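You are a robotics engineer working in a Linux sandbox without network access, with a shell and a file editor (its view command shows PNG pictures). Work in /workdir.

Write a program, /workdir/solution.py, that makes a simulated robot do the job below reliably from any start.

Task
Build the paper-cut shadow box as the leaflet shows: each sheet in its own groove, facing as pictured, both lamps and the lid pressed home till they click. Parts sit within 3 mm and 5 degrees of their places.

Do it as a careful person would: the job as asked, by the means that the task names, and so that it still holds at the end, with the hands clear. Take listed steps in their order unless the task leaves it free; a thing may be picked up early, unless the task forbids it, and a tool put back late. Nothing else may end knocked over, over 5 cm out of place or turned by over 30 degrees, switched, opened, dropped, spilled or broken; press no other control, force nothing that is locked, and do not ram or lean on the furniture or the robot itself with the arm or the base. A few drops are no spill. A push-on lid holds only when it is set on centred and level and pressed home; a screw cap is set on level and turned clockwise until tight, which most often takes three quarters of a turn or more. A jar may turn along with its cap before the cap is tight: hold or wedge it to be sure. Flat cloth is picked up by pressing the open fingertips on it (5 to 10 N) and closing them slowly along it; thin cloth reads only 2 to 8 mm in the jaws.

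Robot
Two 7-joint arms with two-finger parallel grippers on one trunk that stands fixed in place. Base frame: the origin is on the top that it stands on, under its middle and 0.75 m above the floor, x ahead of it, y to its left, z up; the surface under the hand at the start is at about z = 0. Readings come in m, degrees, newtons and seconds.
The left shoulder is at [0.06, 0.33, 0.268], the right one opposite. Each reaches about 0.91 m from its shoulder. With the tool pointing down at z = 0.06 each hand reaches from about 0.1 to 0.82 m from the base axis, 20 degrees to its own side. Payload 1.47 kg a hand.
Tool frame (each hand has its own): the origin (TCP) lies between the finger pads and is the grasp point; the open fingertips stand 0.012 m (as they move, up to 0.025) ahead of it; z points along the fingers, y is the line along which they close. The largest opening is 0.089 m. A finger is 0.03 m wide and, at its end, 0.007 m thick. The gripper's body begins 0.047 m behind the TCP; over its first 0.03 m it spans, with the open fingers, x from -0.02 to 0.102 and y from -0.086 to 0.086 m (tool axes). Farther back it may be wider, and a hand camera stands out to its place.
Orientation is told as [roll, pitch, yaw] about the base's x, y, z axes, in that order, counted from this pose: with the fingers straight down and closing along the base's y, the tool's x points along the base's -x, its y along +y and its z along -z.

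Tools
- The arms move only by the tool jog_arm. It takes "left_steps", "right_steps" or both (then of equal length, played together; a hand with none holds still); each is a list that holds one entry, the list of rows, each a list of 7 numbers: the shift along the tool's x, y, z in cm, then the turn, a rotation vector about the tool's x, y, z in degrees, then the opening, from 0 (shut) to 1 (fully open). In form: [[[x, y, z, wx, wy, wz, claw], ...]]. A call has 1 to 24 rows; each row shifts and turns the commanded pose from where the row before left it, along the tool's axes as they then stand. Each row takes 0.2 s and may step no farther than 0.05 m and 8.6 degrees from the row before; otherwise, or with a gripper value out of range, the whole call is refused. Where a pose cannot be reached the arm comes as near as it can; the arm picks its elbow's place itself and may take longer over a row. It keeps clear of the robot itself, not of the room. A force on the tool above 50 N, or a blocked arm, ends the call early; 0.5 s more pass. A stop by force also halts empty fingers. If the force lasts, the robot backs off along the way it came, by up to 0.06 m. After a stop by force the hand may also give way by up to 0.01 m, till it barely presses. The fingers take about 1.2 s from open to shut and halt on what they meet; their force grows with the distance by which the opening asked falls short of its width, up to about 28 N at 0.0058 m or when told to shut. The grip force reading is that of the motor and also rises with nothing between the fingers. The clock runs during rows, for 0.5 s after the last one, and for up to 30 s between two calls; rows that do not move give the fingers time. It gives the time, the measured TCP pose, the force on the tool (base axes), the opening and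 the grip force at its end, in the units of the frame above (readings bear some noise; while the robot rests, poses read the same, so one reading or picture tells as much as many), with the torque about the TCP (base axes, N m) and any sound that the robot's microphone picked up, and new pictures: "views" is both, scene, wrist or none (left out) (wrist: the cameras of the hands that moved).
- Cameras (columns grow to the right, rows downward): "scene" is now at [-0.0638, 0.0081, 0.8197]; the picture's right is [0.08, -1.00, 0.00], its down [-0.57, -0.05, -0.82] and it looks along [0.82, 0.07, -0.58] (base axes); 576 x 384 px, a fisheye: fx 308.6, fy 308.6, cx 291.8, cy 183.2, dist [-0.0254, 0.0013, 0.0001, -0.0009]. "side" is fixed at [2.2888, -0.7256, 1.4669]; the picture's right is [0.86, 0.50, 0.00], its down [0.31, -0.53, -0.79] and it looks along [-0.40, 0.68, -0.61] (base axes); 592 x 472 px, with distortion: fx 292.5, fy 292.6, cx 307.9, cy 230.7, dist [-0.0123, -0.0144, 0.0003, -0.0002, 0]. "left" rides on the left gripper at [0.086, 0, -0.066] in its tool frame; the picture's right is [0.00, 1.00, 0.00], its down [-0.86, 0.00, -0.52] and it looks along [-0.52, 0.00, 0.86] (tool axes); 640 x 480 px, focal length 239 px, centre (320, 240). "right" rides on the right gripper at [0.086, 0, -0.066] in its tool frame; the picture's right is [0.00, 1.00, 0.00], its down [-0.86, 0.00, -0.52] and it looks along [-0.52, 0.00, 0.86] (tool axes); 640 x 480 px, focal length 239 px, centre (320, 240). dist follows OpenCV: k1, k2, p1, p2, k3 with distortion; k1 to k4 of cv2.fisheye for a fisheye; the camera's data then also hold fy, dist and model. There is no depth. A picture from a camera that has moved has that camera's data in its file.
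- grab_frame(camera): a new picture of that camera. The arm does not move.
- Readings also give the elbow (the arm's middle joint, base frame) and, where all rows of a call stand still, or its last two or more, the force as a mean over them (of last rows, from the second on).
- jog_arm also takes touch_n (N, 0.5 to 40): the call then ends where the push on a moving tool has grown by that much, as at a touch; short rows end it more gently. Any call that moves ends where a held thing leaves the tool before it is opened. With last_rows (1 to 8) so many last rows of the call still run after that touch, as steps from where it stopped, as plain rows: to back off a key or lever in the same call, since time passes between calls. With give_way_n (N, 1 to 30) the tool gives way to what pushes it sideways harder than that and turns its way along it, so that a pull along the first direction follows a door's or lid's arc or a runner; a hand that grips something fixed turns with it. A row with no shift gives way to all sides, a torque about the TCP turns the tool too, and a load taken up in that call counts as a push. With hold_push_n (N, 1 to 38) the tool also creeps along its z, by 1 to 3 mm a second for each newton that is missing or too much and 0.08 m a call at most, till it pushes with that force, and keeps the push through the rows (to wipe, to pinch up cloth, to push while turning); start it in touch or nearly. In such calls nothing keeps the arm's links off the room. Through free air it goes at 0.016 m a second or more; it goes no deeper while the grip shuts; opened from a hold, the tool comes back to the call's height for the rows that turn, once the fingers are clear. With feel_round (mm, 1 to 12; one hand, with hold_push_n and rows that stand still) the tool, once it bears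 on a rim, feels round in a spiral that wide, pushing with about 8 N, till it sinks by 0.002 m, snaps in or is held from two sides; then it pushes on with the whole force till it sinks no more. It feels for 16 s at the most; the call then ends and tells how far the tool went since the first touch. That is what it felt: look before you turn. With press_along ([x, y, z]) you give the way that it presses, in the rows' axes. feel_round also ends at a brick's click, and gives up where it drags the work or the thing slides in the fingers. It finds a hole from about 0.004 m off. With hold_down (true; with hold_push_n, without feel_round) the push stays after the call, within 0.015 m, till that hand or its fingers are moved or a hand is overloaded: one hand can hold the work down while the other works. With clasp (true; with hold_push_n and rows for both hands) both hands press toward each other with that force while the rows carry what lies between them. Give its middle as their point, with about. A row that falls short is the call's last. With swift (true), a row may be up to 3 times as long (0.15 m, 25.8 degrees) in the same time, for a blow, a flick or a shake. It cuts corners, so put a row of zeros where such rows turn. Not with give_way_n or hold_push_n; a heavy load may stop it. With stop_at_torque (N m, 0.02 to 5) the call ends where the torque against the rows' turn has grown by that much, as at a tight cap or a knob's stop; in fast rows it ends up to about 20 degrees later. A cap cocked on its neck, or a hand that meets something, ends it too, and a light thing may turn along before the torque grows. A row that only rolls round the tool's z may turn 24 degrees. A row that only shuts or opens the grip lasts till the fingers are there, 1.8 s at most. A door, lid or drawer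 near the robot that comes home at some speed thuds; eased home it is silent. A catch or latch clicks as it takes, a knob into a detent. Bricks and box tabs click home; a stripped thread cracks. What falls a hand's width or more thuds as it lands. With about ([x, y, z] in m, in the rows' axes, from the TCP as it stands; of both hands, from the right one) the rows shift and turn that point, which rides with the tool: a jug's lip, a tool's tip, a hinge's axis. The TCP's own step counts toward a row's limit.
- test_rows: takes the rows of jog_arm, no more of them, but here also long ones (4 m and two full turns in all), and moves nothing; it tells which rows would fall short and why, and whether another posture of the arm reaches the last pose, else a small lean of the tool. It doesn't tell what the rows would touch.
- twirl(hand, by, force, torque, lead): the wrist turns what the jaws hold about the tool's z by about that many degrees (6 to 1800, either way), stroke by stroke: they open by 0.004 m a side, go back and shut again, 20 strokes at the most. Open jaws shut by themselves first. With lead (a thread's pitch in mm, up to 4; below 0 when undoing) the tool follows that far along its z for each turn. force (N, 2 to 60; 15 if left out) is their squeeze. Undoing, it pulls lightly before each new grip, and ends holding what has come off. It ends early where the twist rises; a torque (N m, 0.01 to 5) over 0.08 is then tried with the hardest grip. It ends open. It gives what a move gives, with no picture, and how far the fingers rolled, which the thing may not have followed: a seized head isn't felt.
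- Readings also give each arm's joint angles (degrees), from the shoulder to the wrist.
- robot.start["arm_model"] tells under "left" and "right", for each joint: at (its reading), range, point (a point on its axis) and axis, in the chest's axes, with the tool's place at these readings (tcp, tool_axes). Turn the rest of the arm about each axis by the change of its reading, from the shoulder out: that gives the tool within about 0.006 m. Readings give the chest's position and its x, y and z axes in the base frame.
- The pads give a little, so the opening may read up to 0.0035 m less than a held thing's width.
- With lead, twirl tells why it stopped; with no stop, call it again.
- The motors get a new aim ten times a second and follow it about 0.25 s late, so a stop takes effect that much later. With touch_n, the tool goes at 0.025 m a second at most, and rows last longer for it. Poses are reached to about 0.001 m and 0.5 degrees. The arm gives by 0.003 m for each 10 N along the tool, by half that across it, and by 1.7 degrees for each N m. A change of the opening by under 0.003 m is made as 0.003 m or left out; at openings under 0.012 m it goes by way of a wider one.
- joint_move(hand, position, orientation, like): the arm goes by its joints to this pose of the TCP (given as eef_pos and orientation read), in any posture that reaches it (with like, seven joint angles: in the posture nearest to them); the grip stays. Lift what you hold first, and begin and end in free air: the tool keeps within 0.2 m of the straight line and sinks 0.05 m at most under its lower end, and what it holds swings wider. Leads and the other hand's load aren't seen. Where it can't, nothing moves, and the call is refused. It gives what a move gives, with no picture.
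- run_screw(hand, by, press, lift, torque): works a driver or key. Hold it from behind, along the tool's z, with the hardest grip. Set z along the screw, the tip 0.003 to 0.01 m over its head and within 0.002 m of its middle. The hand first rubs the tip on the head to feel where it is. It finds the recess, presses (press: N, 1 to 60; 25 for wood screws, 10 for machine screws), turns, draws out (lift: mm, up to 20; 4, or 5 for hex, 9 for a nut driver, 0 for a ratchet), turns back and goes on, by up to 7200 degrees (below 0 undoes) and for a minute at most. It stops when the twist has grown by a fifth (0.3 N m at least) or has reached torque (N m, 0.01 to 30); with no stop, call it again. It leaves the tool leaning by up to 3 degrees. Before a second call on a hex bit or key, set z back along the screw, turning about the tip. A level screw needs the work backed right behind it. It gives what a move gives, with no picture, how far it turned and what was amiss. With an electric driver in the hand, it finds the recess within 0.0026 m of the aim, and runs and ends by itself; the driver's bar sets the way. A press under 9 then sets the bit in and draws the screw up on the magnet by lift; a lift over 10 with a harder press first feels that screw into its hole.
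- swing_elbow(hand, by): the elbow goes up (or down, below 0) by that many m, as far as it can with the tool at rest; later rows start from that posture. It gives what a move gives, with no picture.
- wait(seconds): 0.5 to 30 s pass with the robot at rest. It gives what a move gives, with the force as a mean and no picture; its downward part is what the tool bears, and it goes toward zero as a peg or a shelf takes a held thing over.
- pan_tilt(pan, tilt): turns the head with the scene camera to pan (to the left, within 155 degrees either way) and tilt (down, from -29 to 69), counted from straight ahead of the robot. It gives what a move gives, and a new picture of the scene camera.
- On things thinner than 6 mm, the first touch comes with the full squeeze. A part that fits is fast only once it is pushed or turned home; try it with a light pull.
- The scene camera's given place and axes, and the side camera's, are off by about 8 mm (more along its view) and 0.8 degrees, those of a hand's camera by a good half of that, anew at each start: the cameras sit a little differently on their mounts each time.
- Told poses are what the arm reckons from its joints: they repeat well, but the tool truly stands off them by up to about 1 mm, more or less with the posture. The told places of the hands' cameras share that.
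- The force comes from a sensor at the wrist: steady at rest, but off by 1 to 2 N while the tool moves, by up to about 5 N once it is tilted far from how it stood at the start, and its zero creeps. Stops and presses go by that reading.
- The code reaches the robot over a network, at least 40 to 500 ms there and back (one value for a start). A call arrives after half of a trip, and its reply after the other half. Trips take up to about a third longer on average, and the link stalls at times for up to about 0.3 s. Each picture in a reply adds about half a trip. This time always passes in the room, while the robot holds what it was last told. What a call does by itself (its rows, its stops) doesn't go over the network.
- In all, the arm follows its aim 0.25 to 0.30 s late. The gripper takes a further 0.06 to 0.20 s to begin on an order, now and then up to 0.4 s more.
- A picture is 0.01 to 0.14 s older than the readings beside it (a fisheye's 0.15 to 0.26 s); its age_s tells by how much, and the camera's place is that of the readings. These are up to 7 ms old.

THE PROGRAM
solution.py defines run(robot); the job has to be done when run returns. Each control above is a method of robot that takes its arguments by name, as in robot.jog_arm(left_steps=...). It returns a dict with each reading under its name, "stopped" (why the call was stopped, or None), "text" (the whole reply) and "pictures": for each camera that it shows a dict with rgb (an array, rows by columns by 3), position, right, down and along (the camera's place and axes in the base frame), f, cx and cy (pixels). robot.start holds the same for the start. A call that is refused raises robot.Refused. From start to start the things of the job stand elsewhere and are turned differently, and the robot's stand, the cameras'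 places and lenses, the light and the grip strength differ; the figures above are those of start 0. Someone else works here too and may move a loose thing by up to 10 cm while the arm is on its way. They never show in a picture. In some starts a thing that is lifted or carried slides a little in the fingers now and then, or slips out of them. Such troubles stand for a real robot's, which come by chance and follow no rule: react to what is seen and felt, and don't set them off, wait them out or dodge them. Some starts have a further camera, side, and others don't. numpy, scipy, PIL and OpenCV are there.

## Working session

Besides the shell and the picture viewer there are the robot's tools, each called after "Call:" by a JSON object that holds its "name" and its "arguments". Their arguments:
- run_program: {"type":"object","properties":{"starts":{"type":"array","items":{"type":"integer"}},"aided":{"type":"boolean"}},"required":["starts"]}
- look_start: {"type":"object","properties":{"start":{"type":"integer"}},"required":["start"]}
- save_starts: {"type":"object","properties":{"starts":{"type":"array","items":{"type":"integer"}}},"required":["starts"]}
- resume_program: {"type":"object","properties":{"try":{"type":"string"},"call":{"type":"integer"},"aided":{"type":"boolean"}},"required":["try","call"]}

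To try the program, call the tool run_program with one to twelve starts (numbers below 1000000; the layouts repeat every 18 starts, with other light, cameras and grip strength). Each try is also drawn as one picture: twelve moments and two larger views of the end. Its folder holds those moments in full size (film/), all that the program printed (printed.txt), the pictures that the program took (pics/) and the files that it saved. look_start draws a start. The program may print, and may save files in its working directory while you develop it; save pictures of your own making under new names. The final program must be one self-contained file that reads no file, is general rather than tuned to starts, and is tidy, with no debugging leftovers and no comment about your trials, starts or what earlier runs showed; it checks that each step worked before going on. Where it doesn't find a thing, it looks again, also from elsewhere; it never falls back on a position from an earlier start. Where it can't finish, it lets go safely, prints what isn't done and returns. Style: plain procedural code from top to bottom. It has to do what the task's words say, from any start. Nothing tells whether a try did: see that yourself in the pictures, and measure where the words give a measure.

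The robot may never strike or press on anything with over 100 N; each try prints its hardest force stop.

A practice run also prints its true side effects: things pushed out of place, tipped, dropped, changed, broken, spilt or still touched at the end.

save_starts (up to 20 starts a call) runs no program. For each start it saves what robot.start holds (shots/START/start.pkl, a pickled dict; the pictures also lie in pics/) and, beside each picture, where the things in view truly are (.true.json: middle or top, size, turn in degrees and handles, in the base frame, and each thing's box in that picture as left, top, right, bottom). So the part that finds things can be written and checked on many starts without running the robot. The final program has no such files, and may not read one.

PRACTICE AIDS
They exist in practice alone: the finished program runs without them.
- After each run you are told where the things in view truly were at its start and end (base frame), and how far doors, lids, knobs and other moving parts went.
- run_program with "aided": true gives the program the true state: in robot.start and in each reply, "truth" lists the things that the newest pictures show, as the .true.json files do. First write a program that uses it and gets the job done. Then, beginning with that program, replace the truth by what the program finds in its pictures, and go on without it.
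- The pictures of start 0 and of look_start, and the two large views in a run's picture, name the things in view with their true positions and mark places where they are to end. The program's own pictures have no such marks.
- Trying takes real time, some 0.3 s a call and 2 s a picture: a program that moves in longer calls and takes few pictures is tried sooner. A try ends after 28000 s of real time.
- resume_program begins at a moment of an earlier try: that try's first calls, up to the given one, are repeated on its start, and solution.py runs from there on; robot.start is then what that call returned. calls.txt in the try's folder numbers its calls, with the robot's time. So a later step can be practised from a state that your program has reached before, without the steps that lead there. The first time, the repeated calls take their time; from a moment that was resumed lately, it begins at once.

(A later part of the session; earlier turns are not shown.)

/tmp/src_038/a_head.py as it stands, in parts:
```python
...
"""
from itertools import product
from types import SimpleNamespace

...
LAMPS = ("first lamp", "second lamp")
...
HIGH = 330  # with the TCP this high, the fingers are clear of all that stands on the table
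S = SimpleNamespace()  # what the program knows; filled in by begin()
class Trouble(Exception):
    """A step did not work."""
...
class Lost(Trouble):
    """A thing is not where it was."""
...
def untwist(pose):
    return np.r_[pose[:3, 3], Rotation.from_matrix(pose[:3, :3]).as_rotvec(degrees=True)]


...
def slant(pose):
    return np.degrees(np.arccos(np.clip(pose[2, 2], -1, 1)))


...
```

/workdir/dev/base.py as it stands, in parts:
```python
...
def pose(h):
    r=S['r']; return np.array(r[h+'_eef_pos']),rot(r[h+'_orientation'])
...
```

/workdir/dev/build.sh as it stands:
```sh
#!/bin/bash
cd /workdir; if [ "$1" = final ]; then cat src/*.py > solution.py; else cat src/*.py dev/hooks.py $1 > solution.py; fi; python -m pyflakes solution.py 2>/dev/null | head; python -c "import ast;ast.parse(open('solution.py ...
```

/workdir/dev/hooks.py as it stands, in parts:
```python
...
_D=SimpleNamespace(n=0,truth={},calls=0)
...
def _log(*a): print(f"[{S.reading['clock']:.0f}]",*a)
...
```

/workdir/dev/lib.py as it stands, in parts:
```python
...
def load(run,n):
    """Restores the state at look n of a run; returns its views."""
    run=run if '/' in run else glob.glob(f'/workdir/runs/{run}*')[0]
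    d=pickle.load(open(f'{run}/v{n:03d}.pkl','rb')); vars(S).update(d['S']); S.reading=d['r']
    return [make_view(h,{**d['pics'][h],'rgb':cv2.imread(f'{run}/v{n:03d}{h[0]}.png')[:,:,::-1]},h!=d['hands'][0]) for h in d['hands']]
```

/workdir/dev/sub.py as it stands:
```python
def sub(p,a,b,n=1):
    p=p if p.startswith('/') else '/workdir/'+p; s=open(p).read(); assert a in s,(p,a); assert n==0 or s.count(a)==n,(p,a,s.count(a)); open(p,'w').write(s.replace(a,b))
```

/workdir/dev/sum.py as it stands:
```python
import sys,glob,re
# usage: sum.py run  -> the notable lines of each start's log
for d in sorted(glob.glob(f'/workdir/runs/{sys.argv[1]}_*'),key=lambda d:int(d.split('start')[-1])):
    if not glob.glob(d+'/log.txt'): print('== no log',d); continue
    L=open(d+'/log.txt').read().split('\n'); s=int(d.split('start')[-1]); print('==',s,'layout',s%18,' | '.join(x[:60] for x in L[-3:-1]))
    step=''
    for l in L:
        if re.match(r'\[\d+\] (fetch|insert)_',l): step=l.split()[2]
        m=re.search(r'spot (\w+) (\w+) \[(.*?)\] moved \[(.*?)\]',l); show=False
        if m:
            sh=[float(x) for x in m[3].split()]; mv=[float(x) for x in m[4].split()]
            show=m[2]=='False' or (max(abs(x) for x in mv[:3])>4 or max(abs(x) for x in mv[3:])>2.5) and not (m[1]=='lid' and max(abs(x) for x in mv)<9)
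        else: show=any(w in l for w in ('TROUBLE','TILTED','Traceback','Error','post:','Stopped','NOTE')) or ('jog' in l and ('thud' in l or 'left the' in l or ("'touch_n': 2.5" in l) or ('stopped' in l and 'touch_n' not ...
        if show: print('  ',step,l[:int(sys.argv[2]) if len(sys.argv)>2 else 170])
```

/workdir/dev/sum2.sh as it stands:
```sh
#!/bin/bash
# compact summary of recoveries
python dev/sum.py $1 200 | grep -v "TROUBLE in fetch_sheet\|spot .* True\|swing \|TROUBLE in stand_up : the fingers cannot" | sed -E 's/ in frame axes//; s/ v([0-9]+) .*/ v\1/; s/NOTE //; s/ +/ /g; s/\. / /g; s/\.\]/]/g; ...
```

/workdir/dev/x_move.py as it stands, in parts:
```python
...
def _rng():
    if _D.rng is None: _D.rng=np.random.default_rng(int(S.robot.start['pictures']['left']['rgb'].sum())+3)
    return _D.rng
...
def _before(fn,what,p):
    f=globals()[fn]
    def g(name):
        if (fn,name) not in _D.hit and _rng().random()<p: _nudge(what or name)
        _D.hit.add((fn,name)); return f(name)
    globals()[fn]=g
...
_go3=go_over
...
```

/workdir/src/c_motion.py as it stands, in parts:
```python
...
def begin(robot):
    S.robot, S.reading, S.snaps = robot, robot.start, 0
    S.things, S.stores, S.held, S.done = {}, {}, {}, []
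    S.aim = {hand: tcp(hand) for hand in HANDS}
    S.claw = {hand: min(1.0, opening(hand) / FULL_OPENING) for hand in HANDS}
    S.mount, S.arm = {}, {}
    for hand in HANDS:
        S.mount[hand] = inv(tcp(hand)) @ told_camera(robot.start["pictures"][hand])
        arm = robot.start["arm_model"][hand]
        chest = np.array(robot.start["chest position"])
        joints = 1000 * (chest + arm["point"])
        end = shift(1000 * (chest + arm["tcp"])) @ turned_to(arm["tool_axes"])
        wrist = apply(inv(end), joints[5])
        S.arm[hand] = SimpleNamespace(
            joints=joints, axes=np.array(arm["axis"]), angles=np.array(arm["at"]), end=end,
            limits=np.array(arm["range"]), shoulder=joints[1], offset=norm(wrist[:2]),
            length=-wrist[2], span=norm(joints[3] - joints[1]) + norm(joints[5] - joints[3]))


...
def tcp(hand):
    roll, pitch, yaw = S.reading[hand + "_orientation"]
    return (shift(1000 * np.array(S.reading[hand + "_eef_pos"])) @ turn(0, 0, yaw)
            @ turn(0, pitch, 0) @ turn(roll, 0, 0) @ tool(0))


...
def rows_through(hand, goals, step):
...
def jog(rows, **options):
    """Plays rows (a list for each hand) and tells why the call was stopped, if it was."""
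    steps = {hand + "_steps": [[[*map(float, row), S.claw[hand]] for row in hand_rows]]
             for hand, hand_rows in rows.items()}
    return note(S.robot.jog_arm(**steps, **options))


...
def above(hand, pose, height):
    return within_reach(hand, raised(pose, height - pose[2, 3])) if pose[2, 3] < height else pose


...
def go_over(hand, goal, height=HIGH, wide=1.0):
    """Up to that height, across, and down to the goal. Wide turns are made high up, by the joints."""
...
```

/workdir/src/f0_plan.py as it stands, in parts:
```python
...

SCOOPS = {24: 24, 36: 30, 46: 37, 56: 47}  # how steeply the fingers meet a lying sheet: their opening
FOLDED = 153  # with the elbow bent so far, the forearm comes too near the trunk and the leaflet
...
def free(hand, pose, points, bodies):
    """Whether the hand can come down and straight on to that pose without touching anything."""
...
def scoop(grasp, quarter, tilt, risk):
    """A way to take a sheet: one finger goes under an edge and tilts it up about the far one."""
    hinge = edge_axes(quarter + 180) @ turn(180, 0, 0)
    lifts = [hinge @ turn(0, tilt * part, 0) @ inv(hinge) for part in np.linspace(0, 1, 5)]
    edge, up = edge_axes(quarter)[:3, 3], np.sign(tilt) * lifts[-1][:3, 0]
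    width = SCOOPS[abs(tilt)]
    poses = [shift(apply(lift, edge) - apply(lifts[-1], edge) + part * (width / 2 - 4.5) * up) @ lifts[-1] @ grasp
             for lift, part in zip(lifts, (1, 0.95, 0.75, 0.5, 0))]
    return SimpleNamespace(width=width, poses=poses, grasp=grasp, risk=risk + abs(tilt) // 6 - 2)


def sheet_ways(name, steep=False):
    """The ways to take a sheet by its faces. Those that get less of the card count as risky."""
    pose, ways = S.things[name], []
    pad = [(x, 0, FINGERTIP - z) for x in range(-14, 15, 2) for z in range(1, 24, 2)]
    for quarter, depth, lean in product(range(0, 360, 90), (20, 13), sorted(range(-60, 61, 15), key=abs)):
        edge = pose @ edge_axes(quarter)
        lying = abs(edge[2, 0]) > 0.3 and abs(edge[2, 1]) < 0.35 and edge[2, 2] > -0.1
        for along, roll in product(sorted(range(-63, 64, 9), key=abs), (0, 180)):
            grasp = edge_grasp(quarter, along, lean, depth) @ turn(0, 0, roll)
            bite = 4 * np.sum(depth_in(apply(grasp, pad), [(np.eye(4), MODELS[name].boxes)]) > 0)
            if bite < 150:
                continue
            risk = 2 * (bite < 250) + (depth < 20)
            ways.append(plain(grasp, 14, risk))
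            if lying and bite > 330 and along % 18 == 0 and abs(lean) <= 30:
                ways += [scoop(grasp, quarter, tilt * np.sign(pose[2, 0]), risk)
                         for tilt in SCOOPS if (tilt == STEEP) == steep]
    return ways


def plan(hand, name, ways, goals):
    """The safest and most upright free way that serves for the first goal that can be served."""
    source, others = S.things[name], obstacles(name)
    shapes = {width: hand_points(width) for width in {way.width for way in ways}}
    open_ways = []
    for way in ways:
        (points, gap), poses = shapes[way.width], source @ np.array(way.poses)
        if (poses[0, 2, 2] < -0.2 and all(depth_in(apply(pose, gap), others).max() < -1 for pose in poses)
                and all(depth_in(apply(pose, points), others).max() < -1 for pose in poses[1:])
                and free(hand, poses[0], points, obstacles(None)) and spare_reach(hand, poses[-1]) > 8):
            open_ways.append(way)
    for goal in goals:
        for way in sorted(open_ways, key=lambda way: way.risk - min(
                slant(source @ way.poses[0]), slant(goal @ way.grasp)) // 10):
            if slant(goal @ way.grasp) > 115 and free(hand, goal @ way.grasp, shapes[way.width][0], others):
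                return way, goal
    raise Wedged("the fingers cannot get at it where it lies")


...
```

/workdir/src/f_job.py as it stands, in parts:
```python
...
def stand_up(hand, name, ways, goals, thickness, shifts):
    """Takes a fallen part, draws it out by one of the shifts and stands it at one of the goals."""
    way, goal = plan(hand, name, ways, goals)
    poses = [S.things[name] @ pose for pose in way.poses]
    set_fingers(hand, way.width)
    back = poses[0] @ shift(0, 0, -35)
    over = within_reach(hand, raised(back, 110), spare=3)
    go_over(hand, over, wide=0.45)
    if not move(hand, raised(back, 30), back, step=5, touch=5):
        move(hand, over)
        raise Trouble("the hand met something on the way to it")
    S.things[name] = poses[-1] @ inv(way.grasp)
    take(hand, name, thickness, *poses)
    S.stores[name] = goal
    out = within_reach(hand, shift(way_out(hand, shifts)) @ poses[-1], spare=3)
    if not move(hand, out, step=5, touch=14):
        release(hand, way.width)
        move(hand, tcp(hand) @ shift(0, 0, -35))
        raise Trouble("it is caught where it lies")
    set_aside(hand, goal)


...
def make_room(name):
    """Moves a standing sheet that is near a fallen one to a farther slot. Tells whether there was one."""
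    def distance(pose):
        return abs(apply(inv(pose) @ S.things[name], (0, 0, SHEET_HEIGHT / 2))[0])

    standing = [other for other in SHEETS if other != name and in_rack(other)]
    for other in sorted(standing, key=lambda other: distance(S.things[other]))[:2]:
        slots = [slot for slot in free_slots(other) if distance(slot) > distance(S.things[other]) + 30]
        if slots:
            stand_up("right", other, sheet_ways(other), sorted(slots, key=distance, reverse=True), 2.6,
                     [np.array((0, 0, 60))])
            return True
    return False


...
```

```bash
cd /workdir; python - <<'E'
import sys; sys.path.insert(0,'dev')
from sub import sub
sub('src/c_motion.py','''    S.things, S.stores, S.held, S.done = {}, {}, {}, []
''','''    S.things, S.stores, S.held, S.done, S.failed = {}, {}, {}, [], []
''',1)
sub('src/f0_plan.py','''    for goal in goals:
        for way in sorted(open_ways, key=lambda way: way.risk - min(
                slant(source @ way.poses[0]), slant(goal @ way.grasp)) // 10):
            if slant(goal @ way.grasp) > 115 and free(hand, goal @ way.grasp, shapes[way.width][0], others):
                return way, goal
''','''    fresh = [way for way in open_ways
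             if all(norm(untwist(inv(pose) @ source @ way.poses[0])) > 12 for pose in S.failed)]
    for choice, goal in product((fresh, open_ways), goals):
        for way in sorted(choice, key=lambda way: way.risk - min(
                slant(source @ way.poses[0]), slant(goal @ way.grasp)) // 10):
            if slant(goal @ way.grasp) > 115 and free(hand, goal @ way.grasp, shapes[way.width][0], others):
                return way, goal
''',1)
sub('src/f0_plan.py','''    """The safest and most upright free way that serves for the first goal that can be served."""
''','''    """The safest and most upright free way that serves for the first goal that can be served.
    Ways like one that has failed come last."""
''',1)
sub('src/f0_plan.py','''                ways += [scoop(grasp, quarter, tilt * np.sign(pose[2, 0]), risk)
''','''                ways += [scoop(grasp, quarter, tilt * np.sign(pose[2, 0]), risk + abs(lean) // 30)
''',1)
sub('src/f0_plan.py','{24: 24, 36: 30, 46: 37, 56: 47}','{24: 25, 36: 31, 46: 38, 56: 48}',1)
sub('src/f0_plan.py','width / 2 - 4.5','width / 2 - 5.5',1)
sub('src/f_job.py','''    go_over(hand, over, wide=0.45)
''','''    go_over(hand, over, wide=0.45)
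    S.failed.append(poses[0])
''',1)
sub('src/f_job.py','''        raise Trouble("it is caught where it lies")
''','''        raise Trouble("it is caught where it lies")
    S.failed.clear()
''',1)
sub('dev/lib.py',"vars(S).update(d['S']);","S.failed=[]; vars(S).update(d['S']);",1)
E
cat dev/x_move.py | head -40; cat dev/x_mix.py | head -30; awk 'length>120{print FILENAME": "FNR": "length}' src/*.py
```

```text
_D.rng=None; _D.hit=set()
def _rng():
    if _D.rng is None: _D.rng=np.random.default_rng(int(S.robot.start['pictures']['left']['rgb'].sum())+3)
    return _D.rng
def _nudge(name,far=90):
    r=_rng(); a=r.uniform(0,6.28); d=r.uniform(40,far); t=shift(d*np.cos(a),d*np.sin(a),0)@turn(0,0,r.uniform(-15,15))
    if name=='frame' and leeway(S.things[name]@t)<5: return
    place(name,S.things[name]@t); _log('NOTE belief moved',name,untwist(t).round())
def _before(fn,what,p):
    f=globals()[fn]
    def g(name):
        if (fn,name) not in _D.hit and _rng().random()<p: _nudge(what or name)
        _D.hit.add((fn,name)); return f(name)
    globals()[fn]=g
_before('insert_lamp','frame',.5); _before('insert_sheet','frame',.25)
_go3=go_over
_D.ld=False
def go_over(hand,goal,height=HIGH):
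    name=S.held.get(hand,[None])[0]
    if name=='lid' and not _D.ld and height==205:
        _D.ld=True
        a,b=above(hand,S.aim[hand],height),above(hand,goal,height); w=untwist(inv(a)@b); d=_rng().uniform(60,150)/norm(w[:3])
        travel(hand,a,within_reach(hand,a@twist(w*(1-d))))
        _log('NOTE dropped',name,untwist(inv(S.things['frame'])@S.things[name]).round())
        S.claw[hand]=.45; jog({hand:[np.zeros(6)]*3}); del S.held[hand]; raise Lost(name)
    return _go3(hand,goal,height)

_survey3=survey
def survey():
    _survey3(); T=S.things
    T['orange sunset'],T['gold pane']=T['gold pane'],T['orange sunset']
    T['green hill']=T['green hill']@turn(0,0,180); _D.flip=True
_fa3=find_again
def find_again(hand,name):
    _fa3(hand,name)
    if name=='green hill' and _D.flip:
        _D.flip=False; S.things[name]=S.things[name]@turn(0,0,180); _log('NOTE belief flipped')
_go3=go_over
_D.ld=False
def go_over(hand,goal,height=HIGH):
    name=S.held.get(hand,[None])[0]
    if name==LAMPS[1] and not _D.ld and height==300:
        _D.ld=True; rng=np.random.default_rng(int(S.robot.start['pictures']['left']['rgb'].sum()))
        rows=rows_through(hand,[above(hand,S.aim[hand],height),above(hand,goal,height)],40)
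        n=int(rng.integers(1,len(rows))); jog({hand:rows[:n]}); S.aim[hand]=tcp(hand); S.things[name]=tcp(hand)@S.held[hand][1]
        _log('NOTE dropped',name,untwist(inv(S.things['frame'])@S.things[name])[:3].round())
        S.claw[hand]=.4; jog({hand:[np.zeros(6)]*3}); del S.held[hand]; raise Lost(name)
    return _go3(hand,goal,height)
```

```bash
cd /workdir; python - <<'E'
import sys; sys.path.insert(0,'dev')
from sub import sub
sub('src/f_job.py','''        if slots:
            stand_up("right", other, sheet_ways(other), sorted(slots, key=distance, reverse=True), 2.6,
                     [np.array((0, 0, 60))])
            return True
''','''        with suppress(Wedged):
            stand_up("right", other, sheet_ways(other), sorted(slots, key=distance, reverse=True), 2.6,
                     [np.array((0, 0, 60))])
            return True
''',1)
sub('src/a_head.py','from itertools import product\n','from contextlib import suppress\nfrom itertools import product\n',1)
a=open('dev/x_move.py').read().replace('def go_over(hand,goal,height=HIGH):','def go_over(hand,goal,height=HIGH,wide=1.):').replace('_go3(hand,goal,height)','_go3(hand,goal,height,wide)').replace("_before('insert_lamp','frame',.5); _before('insert_sheet','frame',.25)","_before('insert_sheet','frame',.1)")
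a+='''
_go4=go_over; _D.lampd=False
def go_over(hand,goal,height=HIGH,wide=1.):
    name=S.held.get(hand,[None])[0]
    if name==LAMPS[1] and not _D.lampd and height==300:
        _D.lampd=True
        rows=rows_through(hand,[above(hand,S.aim[hand],height),above(hand,goal,height)],40)
        n=int(_rng().integers(1,max(2,len(rows)//2))); jog({hand:rows[:n]}); S.aim[hand]=tcp(hand); S.things[name]=tcp(hand)@S.held[hand][1]
        _log('NOTE dropped',name,untwist(inv(S.things['frame'])@S.things[name])[:3].round())
        S.claw[hand]=.4; jog({hand:[np.zeros(6)]*3}); del S.held[hand]; raise Lost(name)
    return _go4(hand,goal,height,wide)
'''
open('dev/x_both.py','w').write(a)
E
dev/build.sh dev/x_both.py
```

```text
1812 solution.py
```

Call:
{"name": "run_program", "arguments": {"starts": [2,4,7,9,16], "aided": true}}

```text
start 2: the program ran to its end; ended at 667 s after 303 calls; force stops 0; side effects: none; picture: runs/042_start2/film.png
truly, at the start (base frame, m): grooved frame middle [0.61, 0.001, 0.074], turned 93.0 degrees; gold-edged pane middle [0.659, -0.237, 0.067], turned 93.0 degrees; black fir cutout middle [0.569, -0.242, 0.067], turned 93.0 degrees; blue boat cutout middle [0.749, -0.232, 0.067], turned 93.0 degrees; green hill cutout middle [0.524, -0.245, 0.067], turned 93.0 degrees; purple mountain cutout middle [0.704, -0.234, 0.067], turned 93.0 degrees; orange sunset cutout middle [0.614, -0.239, 0.067], turned 93.0 degrees; white diffuser middle [0.479, -0.247, 0.067], turned 93.0 degrees; battery lamp middle [0.479, 0.184, 0.061], turned 93.0 degrees; battery lamp middle [0.474, 0.273, 0.061], turned 93.0 degrees; oak lid middle [0.686, 0.222, 0.031], turned 100.0 degrees; tied bouquet middle [0.137, -0.672, 0.221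], turned 90.0 degrees; leaflet middle [0.264, 0.016, 0.133], turned 92.0 degrees; glass jar middle [0.153, -0.665, 0.079], turned 90.0 degrees
truly, at the end (base frame, m): grooved frame middle [0.61, 0.0, 0.074], turned 93.0 degrees; gold-edged pane middle [0.668, 0.003, 0.079], turned 93.0 degrees; black fir cutout middle [0.655, 0.003, 0.079], turned 93.0 degrees; blue boat cutout middle [0.642, 0.001, 0.079], turned 93.0 degrees; green hill cutout middle [0.629, 0.001, 0.079], turned 93.0 degrees; purple mountain cutout middle [0.616, 0.0, 0.079], turned 93.0 degrees; orange sunset cutout middle [0.603, 0.001, 0.079], turned 93.0 degrees; white diffuser middle [0.59, -0.001, 0.079], turned 93.0 degrees; battery lamp middle [0.564, 0.034, 0.073], turned 92.0 degrees; oak lid middle [0.61, 0.0, 0.148], turned 93.0 degrees; tied bouquet middle [0.137, -0.672, 0.221], turned 90.0 degrees
The shadow box is built.

start 4: the program ran to its end; ended at 556 s after 305 calls; force stops 0; side effects: none; picture: runs/042_start4/film.png
truly, at the start (base frame, m): grooved frame middle [0.56, 0.051, 0.074], turned 93.0 degrees; gold-edged pane middle [0.609, -0.187, 0.067], turned 93.0 degrees; black fir cutout middle [0.519, -0.192, 0.067], turned 93.0 degrees; blue boat cutout middle [0.699, -0.182, 0.067], turned 93.0 degrees; green hill cutout middle [0.474, -0.195, 0.067], turned 93.0 degrees; purple mountain cutout middle [0.654, -0.184, 0.067], turned 93.0 degrees; orange sunset cutout middle [0.564, -0.19, 0.067], turned 93.0 degrees; white diffuser middle [0.429, -0.197, 0.067], turned 93.0 degrees; battery lamp middle [0.429, 0.233, 0.061], turned 93.0 degrees; battery lamp middle [0.424, 0.323, 0.061], turned 93.0 degrees; oak lid middle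 [0.596, 0.288, 0.031], turned 93.0 degrees; leaflet middle [0.22, -0.043, 0.133], turned 89.0 degrees; shadow box board middle [0.55, 0.05, 0.021], turned 93.0 degrees
truly, at the end (base frame, m): grooved frame middle [0.56, 0.05, 0.074], turned 93.0 degrees; gold-edged pane middle [0.618, 0.054, 0.079], turned 93.0 degrees; black fir cutout middle [0.606, 0.054, 0.079], turned 93.0 degrees; blue boat cutout middle [0.592, 0.052, 0.079], turned 93.0 degrees; green hill cutout middle [0.579, 0.052, 0.079], turned 93.0 degrees; purple mountain cutout middle [0.566, 0.051, 0.079], turned 93.0 degrees; orange sunset cutout middle [0.554, 0.05, 0.079], turned 93.0 degrees; white diffuser middle [0.541, 0.049, 0.079], turned 93.0 degrees; battery lamp middle [0.519, 0.012, 0.073], turned 93.0 degrees; battery lamp middle [0.514, 0.084, 0.073], turned 95.0 degrees; oak lid middle [0.561, 0.05, 0.148], turned 93.0 degrees
The shadow box is built.

start 7: the program ran to its end; ended at 573 s after 307 calls; force stops 0; side effects: none; picture: runs/042_start7/film.png
truly, at the start (base frame, m): grooved frame middle [0.61, -0.049, 0.074], turned 93.0 degrees; gold-edged pane middle [0.659, -0.287, 0.067], turned 93.0 degrees; black fir cutout middle [0.569, -0.292, 0.067], turned 93.0 degrees; blue boat cutout middle [0.749, -0.282, 0.067], turned 93.0 degrees; green hill cutout middle [0.524, -0.295, 0.067], turned 93.0 degrees; purple mountain cutout middle [0.704, -0.284, 0.067], turned 93.0 degrees; orange sunset cutout middle [0.614, -0.289, 0.067], turned 93.0 degrees; white diffuser middle [0.479, -0.297, 0.067], turned 93.0 degrees; battery lamp middle [0.479, 0.134, 0.061], turned 93.0 degrees; battery lamp middle [0.474, 0.223, 0.061], turned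 93.0 degrees; oak lid middle [0.623, 0.168, 0.031], turned -6.0 degrees; tied bouquet middle [0.137, -0.722, 0.221], turned 90.0 degrees; glass jar middle [0.153, -0.715, 0.079], turned 90.0 degrees; leaflet middle [0.279, -0.051, 0.133], turned 94.0 degrees
truly, at the end (base frame, m): grooved frame middle [0.61, -0.05, 0.074], turned 93.0 degrees; gold-edged pane middle [0.668, -0.046, 0.079], turned 93.0 degrees; black fir cutout middle [0.655, -0.048, 0.079], turned 93.0 degrees; blue boat cutout middle [0.642, -0.048, 0.079], turned 93.0 degrees; green hill cutout middle [0.629, -0.048, 0.079], turned 93.0 degrees; purple mountain cutout middle [0.616, -0.049, 0.079], turned 93.0 degrees; orange sunset cutout middle [0.603, -0.049, 0.079], turned 93.0 degrees; white diffuser middle [0.59, -0.052, 0.079], turned 93.0 degrees; battery lamp middle [0.564, -0.016, 0.073], turned 93.0 degrees; oak lid middle [0.61, -0.05, 0.148], turned -87.0 degrees; leaflet middle [0.279, -0.051, 0.133], turned 94.0 degrees
The shadow box is built.

start 9: the program ran to its end; ended at 593 s after 323 calls; force stops 0; side effects: none; picture: runs/042_start9/film.png
truly, at the start (base frame, m): grooved frame middle [0.51, 0.051, 0.074], turned 93.0 degrees; gold-edged pane middle [0.559, -0.187, 0.067], turned 93.0 degrees; black fir cutout middle [0.469, -0.192, 0.067], turned 93.0 degrees; blue boat cutout middle [0.649, -0.182, 0.067], turned 93.0 degrees; green hill cutout middle [0.424, -0.195, 0.067], turned 93.0 degrees; purple mountain cutout middle [0.604, -0.184, 0.067], turned 93.0 degrees; orange sunset cutout middle [0.514, -0.19, 0.067], turned 93.0 degrees; white diffuser middle [0.379, -0.197, 0.067], turned 93.0 degrees; battery lamp middle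 [0.379, 0.233, 0.061], turned 93.0 degrees; battery lamp middle [0.374, 0.323, 0.061], turned 93.0 degrees; oak lid middle [0.546, 0.288, 0.031], turned 93.0 degrees; leaflet middle [0.178, -0.014, 0.133], turned 86.0 degrees; shadow box board middle [0.5, 0.05, 0.021], turned 93.0 degrees
truly, at the end (base frame, m): grooved frame middle [0.511, 0.05, 0.074], turned 93.0 degrees; gold-edged pane middle [0.569, 0.053, 0.079], turned 93.0 degrees; black fir cutout middle [0.557, 0.053, 0.079], turned 93.0 degrees; blue boat cutout middle [0.543, 0.053, 0.079], turned 93.0 degrees; green hill cutout middle [0.53, 0.052, 0.079], turned 93.0 degrees; purple mountain cutout middle [0.516, 0.051, 0.079], turned 93.0 degrees; orange sunset cutout middle [0.505, 0.049, 0.079], turned 93.0 degrees; white diffuser middle [0.492, 0.049, 0.079], turned 93.0 degrees; battery lamp middle [0.469, 0.012, 0.073], turned 93.0 degrees; battery lamp middle [0.465, 0.084, 0.073], turned 91.0 degrees; oak lid middle [0.511, 0.05, 0.148], turned 93.0 degrees
The shadow box is built.

start 16: the program ran to its end; ended at 545 s after 308 calls; force stops 0; side effects: none; picture: runs/042_start16/film.png
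truly, at the start (base frame, m): grooved frame middle [0.61, 0.001, 0.074], turned 93.0 degrees; gold-edged pane middle [0.659, -0.237, 0.067], turned 93.0 degrees; black fir cutout middle [0.569, -0.242, 0.067], turned 93.0 degrees; blue boat cutout middle [0.749, -0.232, 0.067], turned 93.0 degrees; green hill cutout middle [0.524, -0.245, 0.067], turned 93.0 degrees; purple mountain cutout middle [0.704, -0.234, 0.067], turned 93.0 degrees; orange sunset cutout middle [0.614, -0.24, 0.067], turned 93.0 degrees; white diffuser middle [0.479, -0.247, 0.067], turned 93.0 degrees; battery lamp middle [0.479, 0.183, 0.061], turned 93.0 degrees; battery lamp middle [0.474, 0.273, 0.061], turned 93.0 degrees; oak lid middle [0.663, 0.234, 0.031], turned -132.0 degrees; tied bouquet middle [0.137, -0.672, 0.221], turned 90.0 degrees; leaflet middle [0.275, 0.065, 0.133], turned 93.0 degrees; glass jar middle [0.153, -0.665, 0.079], turned 90.0 degrees; shadow box board middle [0.6, 0.0, 0.021], turned 93.0 degrees
truly, at the end (base frame, m): grooved frame middle [0.61, 0.0, 0.074], turned 93.0 degrees; gold-edged pane middle [0.669, 0.004, 0.079], turned 93.0 degrees; black fir cutout middle [0.655, 0.003, 0.079], turned 93.0 degrees; blue boat cutout middle [0.643, 0.002, 0.079], turned 93.0 degrees; green hill cutout middle [0.629, 0.001, 0.079], turned 93.0 degrees; purple mountain cutout middle [0.616, -0.001, 0.079], turned 93.0 degrees; orange sunset cutout middle [0.604, 0.0, 0.079], turned 93.0 degrees; white diffuser middle [0.591, -0.001, 0.079], turned 93.0 degrees; battery lamp middle [0.564, 0.033, 0.073], turned 94.0 degrees; oak lid middle [0.61, 0.0, 0.147], turned 93.0 degrees; leaflet middle [0.275, 0.065, 0.133], turned 93.0 degrees; tied bouquet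 middle [0.137, -0.672, 0.221], turned 90.0 degrees
The shadow box is built.
```

```bash
cd /workdir; dev/build.sh final; dev/sum2.sh 042 110; grep -c "leant" runs/042*/log.txt
```

```text
1660 solution.py
== 2 layout 2 The shadow box is built | rss 322 cpu 30 el [374, 385] t 667
[171] dropped second lamp [-119 280 194]
[173] jog l {} [473.1 272.4 299.4] F [0.1, -0.4, 0.2] T [0.04, 0.01, 0.0] op 35.6 ['heard: thud']
[173] TROUBLE in insert_lamp : the second lamp is not where it was
[201] found second lamp [-119 279 2 -9 -0 -4] v23
[328] belief moved frame [ 36 35 0 0 0 -10]
[576] dropped lid [ -6 15 153 0 0 2]
[578] TROUBLE in insert_lid : the lid is not where it was
[609] found lid [ -6 15 124 -3 -3 2] v61
== 4 layout 4 The shadow box is built | rss 322 cpu 28 el [393, 437] t 556
[144] dropped second lamp [-122 279 96]
[146] TROUBLE in insert_lamp : the second lamp is not where it was
[171] found second lamp [-120 281 1 0 -0 -3] v24
[472] dropped lid [ 5 44 155 0 -0 -0]
[474] TROUBLE in insert_lid : the lid is not where it was
[503] found lid [ 5 44 123 -2 3 0] v64
== 7 layout 7 The shadow box is built | rss 322 cpu 31 el [394, 401] t 573
[156] dropped second lamp [-121 279 128]
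[158] TROUBLE in insert_lamp : the second lamp is not where it was
[183] found second lamp [-120 280 1 0 0 -3] v24
[489] dropped lid [-44 64 153 0 0 22]
[491] TROUBLE in insert_lid : the lid is not where it was
[519] found lid [-45 63 121 -5 -4 23] v63
== 9 layout 9 The shadow box is built | rss 322 cpu 29 el [477, 430] t 593
[143] dropped second lamp [-121 279 195]
[145] TROUBLE in insert_lamp : the second lamp is not where it was
[169] found second lamp [-120 278 2 -10 -1 -3] v22
[247] belief moved frame [ 73 -42 0 0 0 -6]
[383] belief moved frame [-80 31 0 0 0 -11]
[513] dropped lid [ -6 -1 153 0 -0 0]
[515] TROUBLE in insert_lid : the lid is not where it was
[543] found lid [ -7 -1 124 0 -0 5] v68
== 16 layout 16 The shadow box is built | rss 322 cpu 28 el [423, 388] t 546
[138] dropped second lamp [-122 279 129]
[140] jog l {} [472.7 274.3 233.7] F [-0.2, -0.8, 0.0] T [0.12, -0.01, 0.0] op 35.5 ['heard: thud']
[140] TROUBLE in insert_lamp : the second lamp is not where it was
[164] found second lamp [-120 279 1 0 -0 -3] v22
[459] dropped lid [ 22 154 153 0 -0 72]
[460] TROUBLE in insert_lid : the lid is not where it was
[487] found lid [ 67 167 1 0 0 -89] v63
runs/042_start16/log.txt:0
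runs/042_start2/log.txt:0
runs/042_start4/log.txt:0
runs/042_start7/log.txt:0
runs/042_start9/log.txt:0
```

```bash
cd /workdir; ls; cp solution.py /tmp/before_check.py; dev/build.sh final; cmp solution.py /tmp/before_check.py && echo same; wc -l solution.py; grep -n -i "truth\|debug\|trial\|open(" solution.py | head; df -h /workdir | tail -1; free -m
```

```text
dev
pics
runs
shots
solution.py
src
start0
view
1660 solution.py
same
1660 solution.py
/dev/vda        252G   12G   70G  14% /
               total        used        free      shared  buff/cache   available
Mem:            3984         364        3521          13         369        3619
Swap:              0           0           0
```

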